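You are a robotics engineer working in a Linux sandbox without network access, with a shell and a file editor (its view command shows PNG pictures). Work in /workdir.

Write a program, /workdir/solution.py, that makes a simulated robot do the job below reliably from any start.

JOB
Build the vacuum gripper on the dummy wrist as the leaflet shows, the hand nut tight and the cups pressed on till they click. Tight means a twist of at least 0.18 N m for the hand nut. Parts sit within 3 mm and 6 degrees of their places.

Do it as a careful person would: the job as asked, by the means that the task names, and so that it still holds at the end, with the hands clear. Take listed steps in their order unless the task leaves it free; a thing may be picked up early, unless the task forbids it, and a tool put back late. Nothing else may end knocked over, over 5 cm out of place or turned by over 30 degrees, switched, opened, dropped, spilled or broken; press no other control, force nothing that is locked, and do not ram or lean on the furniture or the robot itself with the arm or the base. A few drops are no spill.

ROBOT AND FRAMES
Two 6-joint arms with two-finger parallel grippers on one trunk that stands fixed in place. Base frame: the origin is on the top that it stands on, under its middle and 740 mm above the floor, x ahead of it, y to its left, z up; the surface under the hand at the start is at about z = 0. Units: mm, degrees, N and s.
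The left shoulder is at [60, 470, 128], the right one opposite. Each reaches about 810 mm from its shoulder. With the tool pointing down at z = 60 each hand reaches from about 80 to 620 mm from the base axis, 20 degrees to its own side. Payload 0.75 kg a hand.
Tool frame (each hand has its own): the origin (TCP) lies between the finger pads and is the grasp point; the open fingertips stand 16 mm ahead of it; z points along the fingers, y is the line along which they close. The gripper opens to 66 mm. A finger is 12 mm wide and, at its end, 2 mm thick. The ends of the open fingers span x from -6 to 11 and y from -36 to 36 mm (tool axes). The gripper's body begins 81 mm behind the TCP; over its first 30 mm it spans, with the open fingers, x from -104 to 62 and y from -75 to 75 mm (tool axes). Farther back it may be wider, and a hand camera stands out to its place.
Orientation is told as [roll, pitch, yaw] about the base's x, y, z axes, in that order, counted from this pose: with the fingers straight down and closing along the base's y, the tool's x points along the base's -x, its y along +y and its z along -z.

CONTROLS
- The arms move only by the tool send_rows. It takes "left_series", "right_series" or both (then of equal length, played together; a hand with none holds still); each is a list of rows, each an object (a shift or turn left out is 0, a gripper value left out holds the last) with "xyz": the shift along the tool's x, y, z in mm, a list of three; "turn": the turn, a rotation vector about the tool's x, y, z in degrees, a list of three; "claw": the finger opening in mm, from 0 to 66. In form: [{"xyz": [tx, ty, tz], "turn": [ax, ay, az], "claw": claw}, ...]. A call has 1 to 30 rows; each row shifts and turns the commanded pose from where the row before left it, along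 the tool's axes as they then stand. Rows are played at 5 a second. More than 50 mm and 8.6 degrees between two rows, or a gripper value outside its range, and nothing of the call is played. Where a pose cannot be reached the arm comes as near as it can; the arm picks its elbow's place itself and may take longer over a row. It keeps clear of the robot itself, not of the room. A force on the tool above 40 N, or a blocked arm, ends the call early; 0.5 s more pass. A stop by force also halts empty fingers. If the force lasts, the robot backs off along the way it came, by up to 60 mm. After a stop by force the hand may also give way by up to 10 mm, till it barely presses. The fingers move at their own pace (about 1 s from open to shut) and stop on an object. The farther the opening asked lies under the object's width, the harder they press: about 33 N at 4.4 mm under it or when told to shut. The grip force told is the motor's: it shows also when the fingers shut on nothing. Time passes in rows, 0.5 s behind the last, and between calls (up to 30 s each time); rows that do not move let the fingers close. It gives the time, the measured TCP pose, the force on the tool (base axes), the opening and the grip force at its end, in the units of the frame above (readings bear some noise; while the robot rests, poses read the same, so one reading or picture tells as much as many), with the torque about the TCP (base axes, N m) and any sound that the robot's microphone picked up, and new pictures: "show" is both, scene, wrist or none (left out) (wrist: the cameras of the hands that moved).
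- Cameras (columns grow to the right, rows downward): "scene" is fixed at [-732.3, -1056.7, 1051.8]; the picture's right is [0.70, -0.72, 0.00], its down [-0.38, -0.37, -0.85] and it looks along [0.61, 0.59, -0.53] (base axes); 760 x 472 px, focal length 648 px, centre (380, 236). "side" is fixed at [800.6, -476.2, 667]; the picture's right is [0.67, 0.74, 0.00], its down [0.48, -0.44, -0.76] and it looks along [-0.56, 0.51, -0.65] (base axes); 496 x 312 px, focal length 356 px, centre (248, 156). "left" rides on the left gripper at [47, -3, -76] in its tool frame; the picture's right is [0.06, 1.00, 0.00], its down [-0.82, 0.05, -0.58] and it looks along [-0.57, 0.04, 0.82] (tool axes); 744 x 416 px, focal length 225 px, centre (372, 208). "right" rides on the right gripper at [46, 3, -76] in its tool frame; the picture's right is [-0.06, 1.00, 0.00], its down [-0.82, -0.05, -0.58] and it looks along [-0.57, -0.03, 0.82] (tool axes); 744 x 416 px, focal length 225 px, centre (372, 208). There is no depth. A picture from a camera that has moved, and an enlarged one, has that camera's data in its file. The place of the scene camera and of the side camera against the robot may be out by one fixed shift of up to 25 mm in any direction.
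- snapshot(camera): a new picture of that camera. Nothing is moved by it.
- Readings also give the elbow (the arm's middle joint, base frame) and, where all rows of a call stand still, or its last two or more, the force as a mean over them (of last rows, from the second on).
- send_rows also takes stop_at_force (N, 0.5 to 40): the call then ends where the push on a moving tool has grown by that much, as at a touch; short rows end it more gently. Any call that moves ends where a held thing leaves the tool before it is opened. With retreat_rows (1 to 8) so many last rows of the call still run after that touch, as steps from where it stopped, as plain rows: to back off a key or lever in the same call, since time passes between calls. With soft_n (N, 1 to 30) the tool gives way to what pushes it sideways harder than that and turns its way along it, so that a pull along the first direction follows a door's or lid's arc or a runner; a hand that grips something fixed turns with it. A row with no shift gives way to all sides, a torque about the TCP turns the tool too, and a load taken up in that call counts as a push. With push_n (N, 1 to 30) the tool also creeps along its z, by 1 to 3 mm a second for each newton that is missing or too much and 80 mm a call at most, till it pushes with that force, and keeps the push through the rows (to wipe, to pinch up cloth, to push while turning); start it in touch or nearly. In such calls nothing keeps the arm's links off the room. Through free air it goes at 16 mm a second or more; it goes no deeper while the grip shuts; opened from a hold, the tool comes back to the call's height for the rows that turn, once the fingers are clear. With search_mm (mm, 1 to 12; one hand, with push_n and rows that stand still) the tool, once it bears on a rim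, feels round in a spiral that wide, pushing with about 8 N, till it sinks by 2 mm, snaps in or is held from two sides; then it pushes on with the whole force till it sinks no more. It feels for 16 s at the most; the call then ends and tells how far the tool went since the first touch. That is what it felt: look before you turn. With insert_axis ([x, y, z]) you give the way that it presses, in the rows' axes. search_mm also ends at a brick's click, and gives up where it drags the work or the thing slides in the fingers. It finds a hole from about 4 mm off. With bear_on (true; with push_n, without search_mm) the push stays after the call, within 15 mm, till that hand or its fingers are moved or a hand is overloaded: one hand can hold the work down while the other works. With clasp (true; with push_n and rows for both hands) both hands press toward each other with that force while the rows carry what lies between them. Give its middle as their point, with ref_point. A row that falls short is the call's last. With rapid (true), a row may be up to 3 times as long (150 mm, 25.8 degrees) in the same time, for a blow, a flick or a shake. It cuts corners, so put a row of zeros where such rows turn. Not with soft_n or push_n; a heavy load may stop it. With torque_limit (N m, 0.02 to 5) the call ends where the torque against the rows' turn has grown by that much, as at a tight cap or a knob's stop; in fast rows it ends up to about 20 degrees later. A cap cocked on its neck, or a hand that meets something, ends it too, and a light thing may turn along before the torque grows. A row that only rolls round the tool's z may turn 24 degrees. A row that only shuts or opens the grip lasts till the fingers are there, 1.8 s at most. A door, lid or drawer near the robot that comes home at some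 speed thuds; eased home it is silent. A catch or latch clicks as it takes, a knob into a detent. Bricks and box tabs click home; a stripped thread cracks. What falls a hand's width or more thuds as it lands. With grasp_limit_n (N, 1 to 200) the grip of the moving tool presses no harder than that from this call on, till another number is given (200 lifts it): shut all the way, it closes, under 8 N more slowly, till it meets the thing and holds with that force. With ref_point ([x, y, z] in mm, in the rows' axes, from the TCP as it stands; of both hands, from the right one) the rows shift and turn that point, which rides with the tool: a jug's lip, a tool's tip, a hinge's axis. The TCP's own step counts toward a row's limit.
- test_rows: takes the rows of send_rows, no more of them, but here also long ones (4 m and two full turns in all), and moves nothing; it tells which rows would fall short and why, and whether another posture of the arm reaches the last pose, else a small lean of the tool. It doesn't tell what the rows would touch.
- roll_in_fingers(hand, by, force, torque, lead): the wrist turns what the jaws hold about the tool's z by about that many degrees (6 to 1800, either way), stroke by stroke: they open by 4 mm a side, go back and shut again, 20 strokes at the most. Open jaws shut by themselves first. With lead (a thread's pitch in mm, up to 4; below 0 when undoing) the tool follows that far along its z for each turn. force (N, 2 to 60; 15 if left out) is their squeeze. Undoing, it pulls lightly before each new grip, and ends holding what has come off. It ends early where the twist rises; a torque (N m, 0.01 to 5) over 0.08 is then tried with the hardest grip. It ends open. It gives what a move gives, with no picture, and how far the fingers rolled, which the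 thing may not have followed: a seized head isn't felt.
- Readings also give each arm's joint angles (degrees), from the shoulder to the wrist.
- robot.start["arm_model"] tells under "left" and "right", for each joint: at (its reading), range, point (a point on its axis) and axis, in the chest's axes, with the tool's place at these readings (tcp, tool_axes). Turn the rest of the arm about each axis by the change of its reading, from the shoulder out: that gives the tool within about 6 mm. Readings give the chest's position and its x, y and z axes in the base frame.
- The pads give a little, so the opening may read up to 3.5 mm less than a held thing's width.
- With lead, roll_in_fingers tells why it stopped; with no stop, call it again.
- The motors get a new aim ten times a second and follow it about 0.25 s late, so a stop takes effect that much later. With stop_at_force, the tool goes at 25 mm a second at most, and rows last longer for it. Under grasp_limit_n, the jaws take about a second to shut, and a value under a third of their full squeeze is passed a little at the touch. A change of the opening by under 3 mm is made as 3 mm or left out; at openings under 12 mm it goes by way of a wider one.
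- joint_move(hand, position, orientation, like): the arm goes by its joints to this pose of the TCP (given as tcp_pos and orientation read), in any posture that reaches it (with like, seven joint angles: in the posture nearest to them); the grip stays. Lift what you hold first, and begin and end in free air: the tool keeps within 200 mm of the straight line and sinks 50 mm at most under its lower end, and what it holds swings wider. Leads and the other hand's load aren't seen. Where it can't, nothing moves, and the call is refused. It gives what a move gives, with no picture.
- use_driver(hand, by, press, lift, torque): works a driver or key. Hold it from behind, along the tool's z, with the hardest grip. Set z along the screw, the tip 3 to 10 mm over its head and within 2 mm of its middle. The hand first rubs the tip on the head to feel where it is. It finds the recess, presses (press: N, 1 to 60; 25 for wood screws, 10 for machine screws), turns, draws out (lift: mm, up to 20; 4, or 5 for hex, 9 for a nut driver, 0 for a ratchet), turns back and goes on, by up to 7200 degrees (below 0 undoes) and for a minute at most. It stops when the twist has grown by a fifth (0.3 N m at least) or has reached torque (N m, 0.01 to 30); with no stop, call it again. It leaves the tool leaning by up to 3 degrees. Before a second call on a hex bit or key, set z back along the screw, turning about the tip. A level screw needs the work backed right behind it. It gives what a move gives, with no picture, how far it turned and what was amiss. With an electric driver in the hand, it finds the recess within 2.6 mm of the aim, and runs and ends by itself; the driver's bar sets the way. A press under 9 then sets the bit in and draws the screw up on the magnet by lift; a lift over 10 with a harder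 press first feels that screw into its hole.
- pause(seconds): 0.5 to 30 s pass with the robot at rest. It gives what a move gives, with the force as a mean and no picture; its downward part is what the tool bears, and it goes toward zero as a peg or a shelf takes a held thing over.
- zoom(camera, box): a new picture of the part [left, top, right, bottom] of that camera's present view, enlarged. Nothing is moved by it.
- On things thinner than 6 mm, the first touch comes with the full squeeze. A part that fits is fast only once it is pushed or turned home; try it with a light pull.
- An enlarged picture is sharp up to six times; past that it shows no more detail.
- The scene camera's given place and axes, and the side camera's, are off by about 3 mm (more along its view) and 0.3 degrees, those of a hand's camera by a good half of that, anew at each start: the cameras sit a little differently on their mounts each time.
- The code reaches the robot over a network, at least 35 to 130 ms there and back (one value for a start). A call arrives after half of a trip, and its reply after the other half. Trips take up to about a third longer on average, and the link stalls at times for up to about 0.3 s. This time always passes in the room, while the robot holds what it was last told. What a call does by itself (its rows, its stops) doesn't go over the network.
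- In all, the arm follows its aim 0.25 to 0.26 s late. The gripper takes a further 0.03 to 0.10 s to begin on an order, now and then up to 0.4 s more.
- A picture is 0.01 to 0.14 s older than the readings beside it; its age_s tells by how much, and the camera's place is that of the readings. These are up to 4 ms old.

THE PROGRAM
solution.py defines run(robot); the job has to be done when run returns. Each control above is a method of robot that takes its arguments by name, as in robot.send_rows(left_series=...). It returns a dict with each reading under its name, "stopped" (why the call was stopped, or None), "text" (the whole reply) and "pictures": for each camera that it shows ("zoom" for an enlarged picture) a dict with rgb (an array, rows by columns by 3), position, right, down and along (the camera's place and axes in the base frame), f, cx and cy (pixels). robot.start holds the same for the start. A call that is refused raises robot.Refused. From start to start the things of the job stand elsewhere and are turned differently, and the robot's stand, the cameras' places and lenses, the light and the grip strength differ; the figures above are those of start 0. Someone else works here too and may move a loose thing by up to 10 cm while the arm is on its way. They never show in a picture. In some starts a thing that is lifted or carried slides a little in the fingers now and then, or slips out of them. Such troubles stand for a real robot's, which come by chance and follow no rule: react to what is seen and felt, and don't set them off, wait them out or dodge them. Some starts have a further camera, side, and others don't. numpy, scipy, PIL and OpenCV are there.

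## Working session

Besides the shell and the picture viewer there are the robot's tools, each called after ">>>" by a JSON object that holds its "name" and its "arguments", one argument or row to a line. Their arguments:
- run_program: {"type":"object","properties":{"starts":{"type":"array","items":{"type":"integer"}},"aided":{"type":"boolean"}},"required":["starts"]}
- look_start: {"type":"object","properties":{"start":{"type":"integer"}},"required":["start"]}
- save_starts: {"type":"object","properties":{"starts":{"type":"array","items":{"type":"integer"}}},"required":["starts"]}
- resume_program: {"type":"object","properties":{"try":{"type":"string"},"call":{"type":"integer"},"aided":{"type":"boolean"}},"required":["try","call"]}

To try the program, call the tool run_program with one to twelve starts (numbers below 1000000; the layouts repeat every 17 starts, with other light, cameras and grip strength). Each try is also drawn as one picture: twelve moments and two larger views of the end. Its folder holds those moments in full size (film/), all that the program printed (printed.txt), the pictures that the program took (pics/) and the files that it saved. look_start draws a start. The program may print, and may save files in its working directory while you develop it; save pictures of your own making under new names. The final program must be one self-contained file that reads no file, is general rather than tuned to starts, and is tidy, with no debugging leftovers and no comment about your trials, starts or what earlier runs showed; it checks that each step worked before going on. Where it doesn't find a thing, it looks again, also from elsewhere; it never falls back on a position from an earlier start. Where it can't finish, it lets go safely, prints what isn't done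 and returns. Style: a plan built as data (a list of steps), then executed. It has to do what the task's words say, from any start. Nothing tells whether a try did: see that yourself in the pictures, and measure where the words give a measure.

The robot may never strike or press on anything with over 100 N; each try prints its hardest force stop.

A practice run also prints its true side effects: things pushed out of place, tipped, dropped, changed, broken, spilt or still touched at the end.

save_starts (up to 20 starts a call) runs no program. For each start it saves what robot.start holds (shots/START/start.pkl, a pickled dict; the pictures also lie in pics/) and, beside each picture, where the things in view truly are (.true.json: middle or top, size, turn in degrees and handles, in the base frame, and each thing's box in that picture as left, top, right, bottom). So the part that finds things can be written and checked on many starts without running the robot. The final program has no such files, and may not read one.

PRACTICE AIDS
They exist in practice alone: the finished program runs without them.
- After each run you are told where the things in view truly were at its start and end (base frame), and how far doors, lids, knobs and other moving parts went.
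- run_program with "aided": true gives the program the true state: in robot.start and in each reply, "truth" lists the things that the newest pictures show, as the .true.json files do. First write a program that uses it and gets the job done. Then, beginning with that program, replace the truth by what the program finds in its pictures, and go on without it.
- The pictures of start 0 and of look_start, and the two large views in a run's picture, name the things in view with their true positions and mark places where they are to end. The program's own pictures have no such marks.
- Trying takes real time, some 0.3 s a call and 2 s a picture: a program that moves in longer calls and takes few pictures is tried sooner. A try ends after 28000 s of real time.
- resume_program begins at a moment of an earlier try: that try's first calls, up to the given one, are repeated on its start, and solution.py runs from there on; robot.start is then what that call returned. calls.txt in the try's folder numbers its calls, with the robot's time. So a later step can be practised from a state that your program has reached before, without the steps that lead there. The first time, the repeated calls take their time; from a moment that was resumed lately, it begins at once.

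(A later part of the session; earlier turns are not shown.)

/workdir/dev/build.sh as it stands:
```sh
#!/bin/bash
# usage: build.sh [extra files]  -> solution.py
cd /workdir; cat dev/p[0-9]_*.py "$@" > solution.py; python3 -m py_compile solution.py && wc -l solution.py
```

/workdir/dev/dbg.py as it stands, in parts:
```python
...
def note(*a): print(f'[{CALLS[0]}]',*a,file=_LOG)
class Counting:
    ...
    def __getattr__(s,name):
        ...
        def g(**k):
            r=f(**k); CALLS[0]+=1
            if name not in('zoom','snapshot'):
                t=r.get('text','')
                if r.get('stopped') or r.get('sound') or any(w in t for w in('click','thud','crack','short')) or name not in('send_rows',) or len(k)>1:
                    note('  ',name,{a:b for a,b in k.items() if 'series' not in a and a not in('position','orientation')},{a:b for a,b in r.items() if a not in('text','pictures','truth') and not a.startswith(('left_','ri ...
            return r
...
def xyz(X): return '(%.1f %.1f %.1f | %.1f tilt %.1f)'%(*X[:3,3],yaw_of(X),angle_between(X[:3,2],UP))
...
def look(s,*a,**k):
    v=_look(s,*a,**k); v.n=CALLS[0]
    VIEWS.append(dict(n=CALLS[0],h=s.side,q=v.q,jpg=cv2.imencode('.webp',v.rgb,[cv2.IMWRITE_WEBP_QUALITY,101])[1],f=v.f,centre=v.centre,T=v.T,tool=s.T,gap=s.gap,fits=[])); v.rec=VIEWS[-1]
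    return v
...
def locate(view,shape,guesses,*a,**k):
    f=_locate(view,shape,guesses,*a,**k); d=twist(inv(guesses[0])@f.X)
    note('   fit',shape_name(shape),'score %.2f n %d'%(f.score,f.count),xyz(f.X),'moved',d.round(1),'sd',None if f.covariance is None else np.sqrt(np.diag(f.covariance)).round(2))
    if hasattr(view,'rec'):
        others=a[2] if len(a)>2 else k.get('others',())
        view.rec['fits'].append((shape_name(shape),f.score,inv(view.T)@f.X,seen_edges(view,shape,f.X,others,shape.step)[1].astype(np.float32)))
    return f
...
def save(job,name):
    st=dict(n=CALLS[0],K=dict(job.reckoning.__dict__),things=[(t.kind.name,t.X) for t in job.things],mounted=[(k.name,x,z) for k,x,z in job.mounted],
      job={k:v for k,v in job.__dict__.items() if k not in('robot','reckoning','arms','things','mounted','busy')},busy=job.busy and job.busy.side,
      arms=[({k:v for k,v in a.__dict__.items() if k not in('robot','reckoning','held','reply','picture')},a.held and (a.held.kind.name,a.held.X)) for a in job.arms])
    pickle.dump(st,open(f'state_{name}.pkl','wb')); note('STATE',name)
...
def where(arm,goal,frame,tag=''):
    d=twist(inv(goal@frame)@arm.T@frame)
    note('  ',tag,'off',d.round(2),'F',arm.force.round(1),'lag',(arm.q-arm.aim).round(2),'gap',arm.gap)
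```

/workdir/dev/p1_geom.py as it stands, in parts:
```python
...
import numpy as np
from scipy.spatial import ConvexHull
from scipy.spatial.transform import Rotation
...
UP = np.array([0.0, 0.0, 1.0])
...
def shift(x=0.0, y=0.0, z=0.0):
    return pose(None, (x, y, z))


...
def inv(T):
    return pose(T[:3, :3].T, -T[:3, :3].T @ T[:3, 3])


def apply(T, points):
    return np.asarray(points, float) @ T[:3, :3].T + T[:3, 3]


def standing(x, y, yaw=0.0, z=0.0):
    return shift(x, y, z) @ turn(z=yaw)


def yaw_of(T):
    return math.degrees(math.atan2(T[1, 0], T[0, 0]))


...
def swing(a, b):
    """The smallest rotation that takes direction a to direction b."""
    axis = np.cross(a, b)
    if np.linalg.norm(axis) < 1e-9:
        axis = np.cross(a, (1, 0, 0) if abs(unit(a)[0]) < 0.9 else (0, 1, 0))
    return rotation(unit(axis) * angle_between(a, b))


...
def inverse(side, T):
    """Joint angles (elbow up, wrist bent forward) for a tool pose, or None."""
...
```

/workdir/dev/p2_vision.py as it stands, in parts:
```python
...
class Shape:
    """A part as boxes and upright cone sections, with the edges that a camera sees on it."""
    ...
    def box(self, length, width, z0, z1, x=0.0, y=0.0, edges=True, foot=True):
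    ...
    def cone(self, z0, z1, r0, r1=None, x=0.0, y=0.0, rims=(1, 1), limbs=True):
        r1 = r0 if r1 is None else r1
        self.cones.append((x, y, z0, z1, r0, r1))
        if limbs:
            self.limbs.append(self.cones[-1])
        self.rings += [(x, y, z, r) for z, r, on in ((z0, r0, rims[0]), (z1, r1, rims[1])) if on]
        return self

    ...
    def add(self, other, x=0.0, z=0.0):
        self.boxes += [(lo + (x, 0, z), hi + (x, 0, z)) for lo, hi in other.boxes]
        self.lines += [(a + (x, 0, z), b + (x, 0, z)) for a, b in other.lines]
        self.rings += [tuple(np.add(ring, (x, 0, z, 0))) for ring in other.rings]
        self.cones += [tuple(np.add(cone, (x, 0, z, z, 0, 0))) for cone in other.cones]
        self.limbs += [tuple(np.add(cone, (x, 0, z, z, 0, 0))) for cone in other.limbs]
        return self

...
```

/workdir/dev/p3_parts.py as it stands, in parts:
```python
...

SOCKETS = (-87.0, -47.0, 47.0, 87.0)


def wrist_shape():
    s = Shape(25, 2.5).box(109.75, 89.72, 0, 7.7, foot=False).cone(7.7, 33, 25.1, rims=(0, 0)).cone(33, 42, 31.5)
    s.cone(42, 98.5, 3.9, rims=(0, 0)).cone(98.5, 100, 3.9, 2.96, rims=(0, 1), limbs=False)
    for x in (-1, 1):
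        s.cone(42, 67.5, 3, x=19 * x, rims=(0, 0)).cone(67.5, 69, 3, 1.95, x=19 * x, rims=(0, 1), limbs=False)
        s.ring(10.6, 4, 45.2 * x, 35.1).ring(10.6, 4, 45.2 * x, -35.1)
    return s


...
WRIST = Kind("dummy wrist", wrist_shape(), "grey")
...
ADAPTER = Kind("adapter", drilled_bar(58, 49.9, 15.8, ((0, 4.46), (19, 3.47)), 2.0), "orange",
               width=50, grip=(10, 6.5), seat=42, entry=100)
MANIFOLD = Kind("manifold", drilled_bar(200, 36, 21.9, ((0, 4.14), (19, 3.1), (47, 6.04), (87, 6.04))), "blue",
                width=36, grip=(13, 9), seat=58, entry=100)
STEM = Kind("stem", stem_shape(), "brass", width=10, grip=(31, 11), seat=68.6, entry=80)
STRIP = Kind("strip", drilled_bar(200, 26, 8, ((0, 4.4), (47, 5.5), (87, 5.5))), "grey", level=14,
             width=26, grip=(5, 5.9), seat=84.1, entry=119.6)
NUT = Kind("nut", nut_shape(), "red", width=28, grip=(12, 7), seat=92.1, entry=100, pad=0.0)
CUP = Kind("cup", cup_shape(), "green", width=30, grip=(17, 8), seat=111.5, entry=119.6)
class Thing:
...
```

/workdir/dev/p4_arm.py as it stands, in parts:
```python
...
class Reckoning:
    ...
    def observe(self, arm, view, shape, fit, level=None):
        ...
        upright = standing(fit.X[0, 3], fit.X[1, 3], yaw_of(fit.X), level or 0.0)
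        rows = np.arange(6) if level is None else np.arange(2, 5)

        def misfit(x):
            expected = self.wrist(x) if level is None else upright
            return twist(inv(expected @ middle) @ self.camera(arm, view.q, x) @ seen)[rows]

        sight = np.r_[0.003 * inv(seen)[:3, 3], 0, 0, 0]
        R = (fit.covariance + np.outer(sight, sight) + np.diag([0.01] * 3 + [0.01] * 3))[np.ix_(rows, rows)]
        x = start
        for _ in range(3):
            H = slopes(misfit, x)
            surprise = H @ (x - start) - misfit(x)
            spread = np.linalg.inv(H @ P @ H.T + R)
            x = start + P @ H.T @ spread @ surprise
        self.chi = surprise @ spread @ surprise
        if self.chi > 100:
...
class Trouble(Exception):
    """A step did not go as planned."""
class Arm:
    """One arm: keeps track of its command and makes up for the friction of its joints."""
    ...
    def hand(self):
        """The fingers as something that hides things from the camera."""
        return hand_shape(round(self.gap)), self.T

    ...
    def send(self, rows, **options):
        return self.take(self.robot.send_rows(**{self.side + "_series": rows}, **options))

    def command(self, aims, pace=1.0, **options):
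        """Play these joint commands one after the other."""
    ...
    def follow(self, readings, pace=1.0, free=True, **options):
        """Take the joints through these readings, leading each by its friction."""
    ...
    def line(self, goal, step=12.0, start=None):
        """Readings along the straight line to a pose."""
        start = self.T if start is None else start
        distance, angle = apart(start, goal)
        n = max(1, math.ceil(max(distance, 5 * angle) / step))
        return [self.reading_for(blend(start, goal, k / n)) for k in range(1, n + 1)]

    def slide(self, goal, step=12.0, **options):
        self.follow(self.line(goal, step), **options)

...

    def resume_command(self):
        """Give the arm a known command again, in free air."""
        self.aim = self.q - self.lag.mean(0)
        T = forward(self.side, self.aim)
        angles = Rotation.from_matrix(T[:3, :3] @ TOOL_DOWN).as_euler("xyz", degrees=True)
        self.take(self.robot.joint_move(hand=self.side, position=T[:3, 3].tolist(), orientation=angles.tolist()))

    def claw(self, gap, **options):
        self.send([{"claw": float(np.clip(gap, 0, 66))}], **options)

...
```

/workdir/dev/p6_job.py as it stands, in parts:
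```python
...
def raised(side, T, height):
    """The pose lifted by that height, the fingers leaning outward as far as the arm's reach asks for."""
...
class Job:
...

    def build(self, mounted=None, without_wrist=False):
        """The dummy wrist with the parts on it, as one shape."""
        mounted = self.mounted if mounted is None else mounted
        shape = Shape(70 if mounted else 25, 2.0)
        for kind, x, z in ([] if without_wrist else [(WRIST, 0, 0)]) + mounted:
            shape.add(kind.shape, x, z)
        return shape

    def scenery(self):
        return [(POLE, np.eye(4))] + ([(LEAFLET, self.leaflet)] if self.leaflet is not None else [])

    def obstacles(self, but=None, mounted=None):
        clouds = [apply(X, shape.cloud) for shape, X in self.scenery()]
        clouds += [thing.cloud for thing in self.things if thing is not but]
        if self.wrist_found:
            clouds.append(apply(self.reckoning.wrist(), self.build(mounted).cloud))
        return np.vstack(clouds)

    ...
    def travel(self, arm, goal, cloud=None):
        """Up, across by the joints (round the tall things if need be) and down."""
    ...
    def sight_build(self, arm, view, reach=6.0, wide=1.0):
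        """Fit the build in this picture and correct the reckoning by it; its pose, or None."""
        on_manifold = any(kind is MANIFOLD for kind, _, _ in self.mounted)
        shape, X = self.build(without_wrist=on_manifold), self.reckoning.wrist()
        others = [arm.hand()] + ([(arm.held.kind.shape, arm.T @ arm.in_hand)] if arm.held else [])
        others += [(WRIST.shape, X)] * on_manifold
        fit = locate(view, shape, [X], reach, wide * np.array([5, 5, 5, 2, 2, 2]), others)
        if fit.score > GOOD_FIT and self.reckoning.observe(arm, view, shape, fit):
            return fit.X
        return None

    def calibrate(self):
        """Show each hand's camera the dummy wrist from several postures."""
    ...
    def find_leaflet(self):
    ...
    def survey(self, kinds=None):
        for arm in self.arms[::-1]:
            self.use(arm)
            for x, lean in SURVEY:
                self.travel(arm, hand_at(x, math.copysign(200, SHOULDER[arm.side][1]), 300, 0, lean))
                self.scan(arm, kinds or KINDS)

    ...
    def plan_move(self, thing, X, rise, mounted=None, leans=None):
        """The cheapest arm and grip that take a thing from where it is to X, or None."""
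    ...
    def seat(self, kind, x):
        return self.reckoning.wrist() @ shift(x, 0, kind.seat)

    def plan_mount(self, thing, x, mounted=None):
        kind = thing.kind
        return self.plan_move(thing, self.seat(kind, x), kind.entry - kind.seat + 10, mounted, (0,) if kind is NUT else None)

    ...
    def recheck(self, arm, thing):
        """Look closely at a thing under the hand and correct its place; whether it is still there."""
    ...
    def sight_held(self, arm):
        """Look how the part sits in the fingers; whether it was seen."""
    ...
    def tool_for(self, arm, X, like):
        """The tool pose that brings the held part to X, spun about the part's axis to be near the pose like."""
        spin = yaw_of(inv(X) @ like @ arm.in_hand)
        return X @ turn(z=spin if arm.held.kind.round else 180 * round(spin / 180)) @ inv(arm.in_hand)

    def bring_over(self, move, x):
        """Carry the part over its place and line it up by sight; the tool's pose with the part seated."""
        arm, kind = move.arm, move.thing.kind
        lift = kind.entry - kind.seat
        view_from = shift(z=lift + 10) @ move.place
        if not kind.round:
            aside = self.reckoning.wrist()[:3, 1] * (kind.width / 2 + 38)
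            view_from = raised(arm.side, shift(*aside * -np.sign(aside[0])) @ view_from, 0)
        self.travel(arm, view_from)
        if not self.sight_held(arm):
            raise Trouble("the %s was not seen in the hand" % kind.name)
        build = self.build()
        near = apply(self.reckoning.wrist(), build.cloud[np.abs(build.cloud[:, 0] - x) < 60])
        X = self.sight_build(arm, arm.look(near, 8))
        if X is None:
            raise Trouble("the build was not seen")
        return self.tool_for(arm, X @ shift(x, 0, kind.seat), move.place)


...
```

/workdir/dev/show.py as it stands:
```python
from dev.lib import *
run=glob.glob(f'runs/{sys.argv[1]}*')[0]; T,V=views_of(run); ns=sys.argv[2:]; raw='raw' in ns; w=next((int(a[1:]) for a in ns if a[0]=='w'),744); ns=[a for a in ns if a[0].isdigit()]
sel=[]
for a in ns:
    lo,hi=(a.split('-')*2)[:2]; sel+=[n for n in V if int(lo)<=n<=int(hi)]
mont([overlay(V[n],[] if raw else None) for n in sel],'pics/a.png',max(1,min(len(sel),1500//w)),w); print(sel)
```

```bash
cd /workdir; python3 - <<'E'
s=open('dev/p3_parts.py').read()
s=s.replace('''def wrist_shape():
    s = Shape(25, 2.5).box(109.75, 89.72, 0, 7.7, foot=False).cone(7.7, 33, 25.1, rims=(0, 0)).cone(33, 42, 31.5)
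    s.cone(42, 98.5, 3.9, rims=(0, 0)).cone(98.5, 100, 3.9, 2.96, rims=(0, 1), limbs=False)
''','''STUD = Shape().cone(42, 98.5, 3.9, rims=(0, 0)).cone(98.5, 100, 3.9, 2.96, rims=(0, 1), limbs=False)


def wrist_shape():
    s = Shape(25, 2.5).box(109.75, 89.72, 0, 7.7, foot=False).cone(7.7, 33, 25.1, rims=(0, 0)).cone(33, 42, 31.5)
    s.add(STUD)
''').replace("SOCKETS = (-87.0, -47.0, 47.0, 87.0)\n\n\n","SOCKETS = (87.0, 47.0, -47.0, -87.0)\n")
open('dev/p3_parts.py','w').write(s)

s=open('dev/p4_arm.py').read()
s=s.replace("R = (fit.covariance + np.outer","R = (3 * fit.covariance + np.outer")
s=s.replace('''    def resume_command(self):
        """Give the arm a known command again, in free air."""
''','''    def feel(self, rows, **options):
        """A call in which the tool presses straight down and finds its own way."""
        reply = self.send(rows, insert_axis=(self.T[:3, :3].T @ -UP).tolist(), **options)
        self.aim = self.q.copy()
        return reply

    def relax(self):
        """Stop pushing, and stay."""
        self.command([self.q - self.lag.mean(0)])

    def resume_command(self):
        """Give the arm a known command again, in free air."""
''')
open('dev/p4_arm.py','w').write(s)

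s=open('dev/p6_job.py').read()
a=s.index('    def build(self'); b=s.index('    def scenery')
s=s[:a]+'''    def build(self, mounted=None):
        """The dummy wrist with the parts on it, as one shape."""
        shape = Shape(25, 2.0).add(WRIST.shape)
        for kind, x, z in self.mounted if mounted is None else mounted:
            shape.add(kind.shape, x, z)
        return shape

    def landmark(self):
        """The part of the build that the next part has to fit, and what else may hide it."""
        top = [entry for entry in self.mounted if entry[0] is not ADAPTER]
        shape = Shape(80, 1.5).add(STUD) if top else Shape(40, 1.5).add(WRIST.shape)
        for kind, x, z in top:
            shape.add(kind.shape, x, z)
        return shape, [(kind.shape, self.seat(kind, x)) for kind, x, _ in self.mounted if not top]

'''+s[b:]
a=s.index('        on_manifold = any('); b=s.index('        fit = locate(view, shape, [X], reach, wide')
s=s[:a]+'''        (shape, others), X = self.landmark(), self.reckoning.wrist()
        others += [arm.hand()] + ([(arm.held.kind.shape, arm.T @ arm.in_hand)] if arm.held else [])
'''+s[b:]
s=s.replace("wide * np.array([5, 5, 5, 2, 2, 2]), others)","wide * np.array([4, 4, 3, 1, 1, 1]), others)")
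a=s.index('        return self.tool_for(arm, X @ shift(x, 0, kind.seat), move.place)')
s=s[:a]+'''        entry = apply(X, (x, 0, kind.entry))
        return self.tool_for(arm, standing(*entry[:2], yaw_of(X), entry[2] - lift), move.place)

    # ------------------------------------------------------------ putting a part down

    def let_go(self, arm, rise):
        opening = arm.held.kind.opening
        arm.relax()
        arm.claw(opening)
        arm.held = None
        arm.follow(arm.line(shift(z=10) @ arm.T, 5.0) + arm.line(raised(arm.side, arm.T, rise), 12.0, shift(z=10) @ arm.T))
        arm.resume_command()

    def set_down(self, move, X):
        """Stand the held part on the table at X."""
        arm, thing = move.arm, move.thing
        self.travel(arm, raised(arm.side, move.place, 30))
        if not self.sight_held(arm):
            raise Trouble("the %s was not seen in the hand" % thing.kind.name)
        goal = self.tool_for(arm, X, move.place)
        arm.slide(shift(z=9) @ goal, 5.0)
        arm.settle(shift(z=8) @ goal, arm.in_hand, (4, 4, 2, 1, 1, 3), 3)
        arm.feel([{}] * 4, push_n=3)
        thing.X = standing(*(arm.T @ arm.in_hand)[:2, 3], yaw_of(arm.T @ arm.in_hand))
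        self.things.append(thing)
        self.let_go(arm, thing.kind.size[2] + 15)
        if not self.recheck(arm, thing):
            raise Trouble("the %s does not stand where it was put" % thing.kind.name)

    def shift_aside(self, thing, x):
        """Move a part to a bare spot from which it can be taken to its place later on."""
        kind = thing.kind
        cloud = self.obstacles(thing, COMPLETE)
        cloud = cloud[cloud[:, 2] < 150, :2]
        spots = np.array(list(itertools.product(range(120, 421, 20), range(-360, 361, 20))), float)
        room = cKDTree(cloud).query(spots)[0] - kind.size[0] / 2
        wrist = self.reckoning.wrist()[:2, 3]
        cost = (np.linalg.norm(spots - thing.X[:2, 3], axis=1) + np.linalg.norm(spots - wrist, axis=1)
                + 8 * np.maximum(60 - room, 0))
        for k in [k for k in np.argsort(cost) if room[k] > 25][:120:3]:
            there = Thing(kind, standing(*spots[k], yaw_of(thing.X)))
            self.things.remove(thing)
            onward = self.plan_mount(there, x, before(kind, x))
            self.things.append(thing)
            move = onward and onward.room > 10 and self.plan_move(thing, there.X, 20)
            if move:
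                self.take(move)
                return self.set_down(move, there.X)
        raise Trouble("no spot was found for the %s" % kind.name)

    def clear_site(self):
        """Move away the small parts that the build would come to overhang or crowd."""
        for thing in [t for t in self.things if t.kind.round]:
            cloud = np.vstack([apply(self.reckoning.wrist(), self.build(before(thing.kind, SOCKETS[-1])).cloud)])
            local = apply(inv(self.reckoning.wrist()), thing.middle)
            if abs(local[0]) < 125 + thing.kind.size[0] / 2 and abs(local[1]) < 32 + thing.kind.size[0] / 2:
                self.shift_aside(thing, 0.0 if thing.kind is NUT else math.copysign(47, local[0]))

    # ------------------------------------------------------------ fitting a part

    def height(self, arm, goal):
        """How far the held part is above its seat."""
        return (arm.T @ arm.in_hand)[2, 3] - (goal @ arm.in_hand)[2, 3]

    def mount(self, kind, x):
        moves = [self.plan_mount(thing, x) for thing in self.things if thing.kind is kind]
        if not any(moves):
            self.shift_aside(next(thing for thing in self.things if thing.kind is kind), x)
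            moves = [self.plan_mount(thing, x) for thing in self.things if thing.kind is kind]
        move = min((m for m in moves if m), key=lambda m: m.cost)
        arm, lift = move.arm, kind.entry - kind.seat
        self.take(move)
        goal = self.bring_over(move, x)
        arm.slide(shift(z=lift + 9) @ goal)
        arm.slide(shift(z=lift + 5) @ goal, 2.0)
        arm.settle(shift(z=lift + 4) @ goal, arm.in_hand, (0.8, 0.8, 2.0, 0.8, 0.8, 0.8), 5)
        self.finish(arm, kind, x, goal)

    def finish(self, arm, kind, x, goal):
        arm.feel([{}] * 3, push_n=12, search_mm=3)
        self.let_go(arm, kind.entry - kind.seat + 25)
        self.mounted.append((kind, x, kind.seat))


Move = collections.namedtuple("Move", "thing arm lean pick place cost room")
ORDER = ([(ADAPTER, 0.0), (MANIFOLD, 0.0)] + [(STEM, x) for x in SOCKETS] + [(STRIP, 0.0), (NUT, 0.0)]
         + [(CUP, x) for x in SOCKETS])
COMPLETE = [(kind, x, kind.seat) for kind, x in ORDER]


def before(kind, x):
    """The parts that are on when this one's turn comes."""
    return COMPLETE[:ORDER.index((kind, x))]
'''
s=s.replace("self.build(before(thing.kind, SOCKETS[-1])).cloud","self.build().cloud")
open('dev/p6_job.py','w').write(s)
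s=open('dev/p1_geom.py').read(); open('dev/p1_geom.py','w').write(s.replace("import ConvexHull","import ConvexHull, cKDTree"))
s=open('dev/dbg.py').read()
a=s.index("                t=r.get('text','')"); b=s.index("            return r\n")
s=s[:a]+'''                extra=[l for l in r.get('text','').split('\\n') if l and not l.startswith(('left','right','chest','time','truth','picture'))]
                extra+=[f'{a}: {b}' for a,b in r.items() if not a.startswith(('left','right','chest','time','truth','picture','text','stopped')) and not any(l.startswith(a) for l in extra)]
                if extra or name not in('send_rows','joint_move') or len(k)>1:
                    note('  ',name,{a:b for a,b in k.items() if 'series' not in a and a not in('position','orientation','insert_axis')},'t',r.get('time'),' / '.join(extra).replace('; the commanded pose is now the measured one',' [cmd=meas]'))
'''+s[b:]
s+='''_take=Job.take
def take(s,m):
    note('TAKE',m.thing.kind.name,m.arm.side,'lean',m.lean,'cost %.1f room %.1f'%(m.cost,m.room),xyz(m.thing.X),'q',inverse(m.arm.side,m.pick).round(0),inverse(m.arm.side,m.place).round(0)); _take(s,m); note('   gap',m.arm.gap)
Job.take=take
_settle=Arm.settle
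def settle(s,goal,frame,*a,**k):
    n=CALLS[0]; r=_settle(s,goal,frame,*a,**k); where(s,goal,frame,'settled %s in %d'%(r,CALLS[0]-n)); return r
Arm.settle=settle
_feel=Arm.feel
def feel(s,*a,**k):
    T=s.T; r=_feel(s,*a,**k); F=s.in_hand if s.held else np.eye(4); note('   felt',((s.T@F)-(T@F))[:3,3].round(1),'at',xyz(s.T@F),'F',s.force,'gap',s.gap); return r
Arm.feel=feel
'''
open('dev/dbg.py','w').write(s)
E
cat > dev/x8.py <<'E'
def run(robot):
    robot=Counting(robot); job=Job(robot)
    try:
        job.calibrate(); job.find_leaflet(); job.survey()
        for t in job.things: note(t.kind.name,xyz(t.X))
        save(job,'clear'); job.clear_site()
        for kind,x in ORDER[:7]:
            save(job,f'{kind.name}{x:.0f}'); job.mount(kind,x)
        save(job,'end')
        job.busy.look()
    except Exception: note(traceback.format_exc()); print('EXC')
    finish(robot)
E
dev/build.sh dev/dbg.py dev/x8.py
```

```text
1366 solution.py
```

>>> {"name": "run_program", "arguments": {
  "starts": [0]
}}

```text
start 0: the program ran to its end; ended at 340 s after 194 calls; force stops 0; side effects: none; picture: runs/017_start0/film.png
truly, at the start (base frame, mm): wrist adapter middle [412.0, 288.0, 8.0], turned 140.0 degrees; vacuum manifold middle [181.0, 36.0, 11.0], turned -58.0 degrees; cup stem middle [300.0, 116.0, 26.0], turned 91.0 degrees; cup stem middle [419.0, -260.0, 26.0], turned 11.0 degrees; cup stem middle [460.0, 18.0, 26.0], turned 150.0 degrees; cup stem middle [419.0, -360.0, 26.0], turned 84.0 degrees; clamp strip middle [328.0, 343.0, 18.0], turned -94.0 degrees; hand nut middle [201.0, 388.0, 9.0], turned -151.0 degrees; suction cup middle [430.0, 71.0, 12.0], turned 102.0 degrees; suction cup middle [140.0, -189.0, 12.0],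 turned -1.0 degrees; suction cup middle [362.0, -39.0, 12.0], turned -64.0 degrees; suction cup middle [433.0, -138.0, 12.0], turned -120.0 degrees; stem holder middle [355.0, -205.0, 9.0], turned -90.0 degrees; strip rest middle [328.0, 343.0, 7.0], turned -94.0 degrees; leaflet middle [600.0, 106.0, 133.0], turned -92.0 degrees
truly, at the end (base frame, mm): wrist adapter middle [305.0, 30.0, 50.0], turned 90.0 degrees; vacuum manifold middle [305.0, 30.0, 69.0], turned -90.0 degrees; cup stem middle [306.0, 118.0, 94.0], turned 98.0 degrees; cup stem middle [179.0, 100.0, 7.0], turned 33.0 degrees; cup stem middle [460.0, 18.0, 26.0], turned 150.0 degrees; cup stem middle [305.0, -17.0, 94.0], turned 134.0 degrees; clamp strip middle [328.0, 343.0, 18.0], turned -94.0 degrees; hand nut middle [201.0, 388.0, 9.0], turned -151.0 degrees; suction cup middle [430.0, 71.0, 12.0], turned 102.0 degrees; suction cup middle [140.0, -189.0, 12.0], turned -1.0 degrees; suction cup middle [362.0, -39.0, 12.0], turned -64.0 degrees; suction cup middle [433.0, -138.0, 12.0], turned -120.0 degrees; stem holder middle [355.0, -205.0, 9.0], turned -90.0 degrees; strip rest middle [328.0, 343.0, 7.0], turned -94.0 degrees; leaflet middle [600.0, 106.0, 133.0], turned -92.0 degrees
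EXC
```

```bash
cd /workdir; sed -n '/STATE clear/,$p' runs/017_start0/log.txt | sed 's/ sd .*//; s/ dq .*//; s/ lag .*//' | cut -c1-200
```

```text
[71] STATE clear
[71] TAKE stem left lean 0 cost 0.0 room 20.1 (297.2 119.1 -2.0 | -0.1 tilt 0.3) q [-56.  22.  98.   0.  60.   4.] [-63.  10. 117.   0.  54.  -3.]
[74]    fit stem score 0.83 n 190 (297.7 114.1 1.2 | -0.4 tilt 0.5) moved [ 0.4 -5.   3.2 -0.7 -0.3 -0.3]
[74]    obs left ok chi 0.7 tool moved [-0.7  0.8 -1. ]
[76]    settled True in 0 off [-1.18 -0.4   0.24  0.11  0.04  0.16] F [ 0.4 -0.6  1.3]
[78]    gap 8.4
[80]    fit stem score 0.79 n 91 (221.8 160.1 31.0 | -59.9 tilt 0.5) moved [ 0.4 -0.9  0.  -0.1 -0.1  0.4]
[81]    settled True in 0 off [ 0.15 -0.99  1.38 -0.2  -0.18 -0.19] F [ 0.4 -0.4  1.9]
[82]    send_rows {'push_n': 3} t 113.2 
[82]    felt [-0.2  0.3 -4.7] at (219.0 159.7 4.7 | -59.9 tilt 0.3) F [0.1 0.2 2.1] gap 8.4
[86]    joint_move {'hand': 'left'} t 117.9 
[87]    fit stem score 0.81 n 190 (219.5 160.2 0.6 | -59.8 tilt 0.1) moved [-0.2  0.7  0.6  0.  -0.1  0. ]
[87]    obs left ok chi 0.2 tool moved [-0.3  0.3 -0.3]
[87] STATE adapter0
[87] TAKE adapter left lean 0 cost 6.9 room 23.5 (408.6 289.7 0.5 | 139.6 tilt 0.4) q [-27.  18. 107.  -0.  55.  13.] [-61.  34.  72.   0.  74.  29.]
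[90]    fit adapter score 0.91 n 185 (407.8 286.6 -0.0 | 139.6 tilt 0.1) moved [-1.4  2.8 -0.5 -0.4  0.2 -0. ]
[90]    obs left ok chi 0.3 tool moved [-0.1  0.   0. ]
[92]    settled True in 0 off [ 0.73  0.17 -0.16 -0.1  -0.45 -0.22] F [-0.4  0.7  0.6]
[94]    gap 49.6
[96]    fit adapter score 0.91 n 172 (237.0 27.3 108.4 | 89.8 tilt 0.7) moved [ 0.2  0.1 -0.1  0.1  0.2 -0.2]
[97]    fit build score 0.84 n 425 (300.3 30.5 -1.0 | 90.1 tilt 0.3) moved [ 1.6  1.3 -1.   0.2 -0.2  0. ]
[97]    obs left ok chi 0.4 tool moved [ 0.8 -0.9  0.9]
[103]    settled True in 4 off [ 0.21 -0.01 -1.1  -0.07  0.02 -0.16] F [ 0.8 -3.2 -2.7]
[104]    send_rows {'push_n': 12, 'search_mm': 3} t 151.0 the left tool went since the first touch: [-0.2, 0.2, -55.8] / stopped in row 3 (left hand): it sank and bears again, or is held from two side
[104]    felt [ -0.4  -0.3 -60. ] at (301.3 28.8 43.0 | 90.1 tilt 0.9) F [ 1.2 -3.   5.2] gap 49.6
[108]    joint_move {'hand': 'left'} t 156.1 
[108] STATE manifold0
[108] TAKE manifold left lean 0 cost 6.0 room 27.4 (177.2 36.4 0.9 | 122.0 tilt 0.4) q [-75.  27.  92.  -0.  61. -16.] [-61.  33.  70.   0.  77.  29.]
[111]    fit manifold score 0.93 n 218 (178.6 34.7 0.5 | 122.1 tilt 0.1) moved [-2.2 -0.4 -0.5 -0.3  0.2  0.1]
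[111]    obs left ok chi 0.2 tool moved [-0.   0.  -0.3]
[113]    settled True in 0 off [ 0.81 -1.3   0.8  -0.08  0.04  0.  ] F [ 0.4 -0.8  1.9]
[115]    gap 35.8
[117]    fit manifold score 0.88 n 200 (245.4 28.5 107.0 | 89.8 tilt 0.3) moved [ 0.5 -1.9  0.3 -0.5  0.1 -0. ]
[118]    fit build score 0.89 n 196 (301.6 29.0 -0.3 | 89.9 tilt 0.0) moved [ 0.1  0.1 -0.3  0.   0.  -0.1]
[118]    obs left ok chi 0.2 tool moved [-0.  -0.   0.5]
[125]    settled False in 5 off [-0.82 -0.17 -0.73 -0.   -0.05  0.11] F [ 3.1 -6.1 -3.7]
[126]    send_rows {'push_n': 12, 'search_mm': 3} t 190.1 the left tool went since the first touch: [-0.7, 0.5, -31.8] / stopped in row 3 (left hand): it sank and bears again, or is held from two side
[126]    felt [ -0.2  -0.5 -35.7] at (301.6 27.7 67.8 | 90.0 tilt 2.0) F [ 0.3 -0.9  3.5] gap 35.8
[130]    joint_move {'hand': 'left'} t 194.7 
[130] STATE stem87
[130] TAKE stem left lean 0 cost 1.7 room 26.0 (219.1 160.5 0.3 | -59.8 tilt 0.0) q [-63.  10. 117.   0.  54.  -3.] [-56.  17.  91.   0.  72.   4.]
[133]    fit stem score 0.81 n 189 (220.8 158.8 0.8 | -59.7 tilt 0.3) moved [ 2.3  0.6  0.6  0.1 -0.3  0.1]
[133]    obs left ok chi 0.4 tool moved [-0.6  0.6 -0.7]
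[136]    settled True in 1 off [ 0.35 -0.32  0.68 -0.05 -0.27  0.13] F [ 0.1 -0.3  1.2]
[138]    gap 8.4
[140]    fit stem score 0.83 n 96 (301.9 116.6 87.7 | -60.0 tilt 0.6) moved [ 0.2  0.2 -0.2  0.2 -0.2  0. ]
[141]    fit build score 0.87 n 147 (301.3 29.1 -0.3 | 89.9 tilt 0.3) moved [ 0.1  0.4 -0.3  0.2 -0.1 -0.1]
[141]    obs left ok chi 0.3 tool moved [ 0.1 -0.   0.2]
[144]    settled True in 1 off [-0.52 -0.41 -0.73 -0.04  0.48 -0.  ] F [0.  0.4 0.8]
[145]    send_rows {'push_n': 12, 'search_mm': 3} t 234.3 the left tool went since the first touch: [1.4, 2.2, -1.2]
[145]    felt [  1.4   1.4 -18.5] at (302.7 117.6 64.7 | -62.4 tilt 1.3) F [-3.8 -4.8  5.6] gap 8.4
[149]    joint_move {'hand': 'left'} t 239.0 
[149] STATE stem47
[149] TAKE stem right lean 20 cost 4.4 room 26.5 (416.5 -261.1 -1.9 | 0.0 tilt 0.2) q [ 30.  10. 119.  -0.  30.   1.] [ 63.  40.  56.  10.  67. -29.]
[153]    fit stem score 0.87 n 212 (416.3 -260.9 0.8 | 0.2 tilt 0.4) moved [-0.3  0.3  2.7  0.1 -0.1  0.1]
[153]    obs right ok chi 0.5 tool moved [-0.5 -0.5 -0.8]
[158]    settled False in 3 off [-0.07 -1.28 -2.56  0.08  0.09  0.25] F [ 3.9  1.8 -1.6]
[160]    gap 8.4
[162]    fit stem score 0.87 n 151 (301.6 75.5 80.1 | 89.5 tilt 0.6) moved [ 0.1 -1.6 -0.5  0.5 -1.4 -0.8]
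[163]    fit build score 0.89 n 179 (301.6 27.6 0.1 | 88.8 tilt 0.4) moved [-1.3  0.3  0.1  0.1  0.4 -1.1]
[163]    obs right ok chi 6.4 tool moved [-0.8  0.8  0.3]
[169]    settled True in 4 off [ 0.45 -0.55 -1.34 -0.19 -0.03  0.31] F [-0.6 -0.2 -1.9]
[170]    send_rows {'push_n': 12, 'search_mm': 3} t 288.7 the right tool went since the first touch: [-0.8, 0.2, -1.0]
[170]    felt [ 1.2  4.5 -4.3] at (303.7 80.9 78.4 | 88.7 tilt 3.2) F [ 1.7  5.  12. ] gap 8.4
[174]    joint_move {'hand': 'right'} t 293.0 
[174] STATE stem-47
[174] TAKE stem right lean 0 cost 1.7 room 63.6 (415.6 -361.5 -1.6 | -0.1 tilt 0.3) q [ 17.  13. 112.  -0.  55.   2.] [62. 34. 63.  0. 82.  2.]
[177]    fit stem score 0.82 n 190 (415.0 -360.9 0.9 | -0.0 tilt 0.1) moved [-0.6  0.5  2.5  0.1  0.2  0.1]
[177]    obs right ok chi 0.2 tool moved [-0.5 -0.4 -0.8]
[180]    settled True in 1 off [-0.07 -0.07 -0.79  0.15  0.13 -0.17] F [0.3 0.  1.5]
[182]    gap 8.4
[184]    fit stem score 0.77 n 79 (303.0 -16.9 88.5 | 59.3 tilt 1.9) moved [ 2.  -0.9  1.2  0.1 -2.3 -0.2]
[185]    fit build score 0.86 n 221 (301.0 27.5 -0.9 | 89.3 tilt 0.4) moved [-1.5  0.4 -0.9  0.   0.4 -0.3]
[185]    obs right ok chi 0.8 tool moved [0.3 0.7 0.6]
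[189]    settled True in 2 off [-0.26 -0.74 -1.37  0.13  0.09 -0.1 ] F [ 2.6  4.2 -1.4]
[190]    send_rows {'push_n': 12, 'search_mm': 3} t 335.9 the right tool went since the first touch: [-0.8, -0.8, -2.0]
[190]    felt [ -0.    2.8 -16.4] at (301.3 -15.8 66.3 | 59.4 tilt 2.5) F [ 0.   2.1 14.4] gap 8.4
[194]    joint_move {'hand': 'right'} t 340.1 
[194] STATE stem-87
[194] Traceback (most recent call last):
  File "solution.py", line 1362, in run
    save(job,f'{kind.name}{x:.0f}'); job.mount(kind,x)
                                     ~~~~~~~~~^^^^^^^^
  File "solution.py", line 1254, in mount
    self.shift_aside(next(thing for thing in self.things if thing.kind is kind), x)
                     ~~~~^^^^^^^^^^^^^^^^^^^^^^^^^^^^^^^^^^^^^^^^^^^^^^^^^^^^^^
StopIteration
```

```bash
cd /workdir; dev/py dev/show.py 017 140 141 162 163 184 185
```

```text
[140, 141, 162, 163, 184, 185]
```

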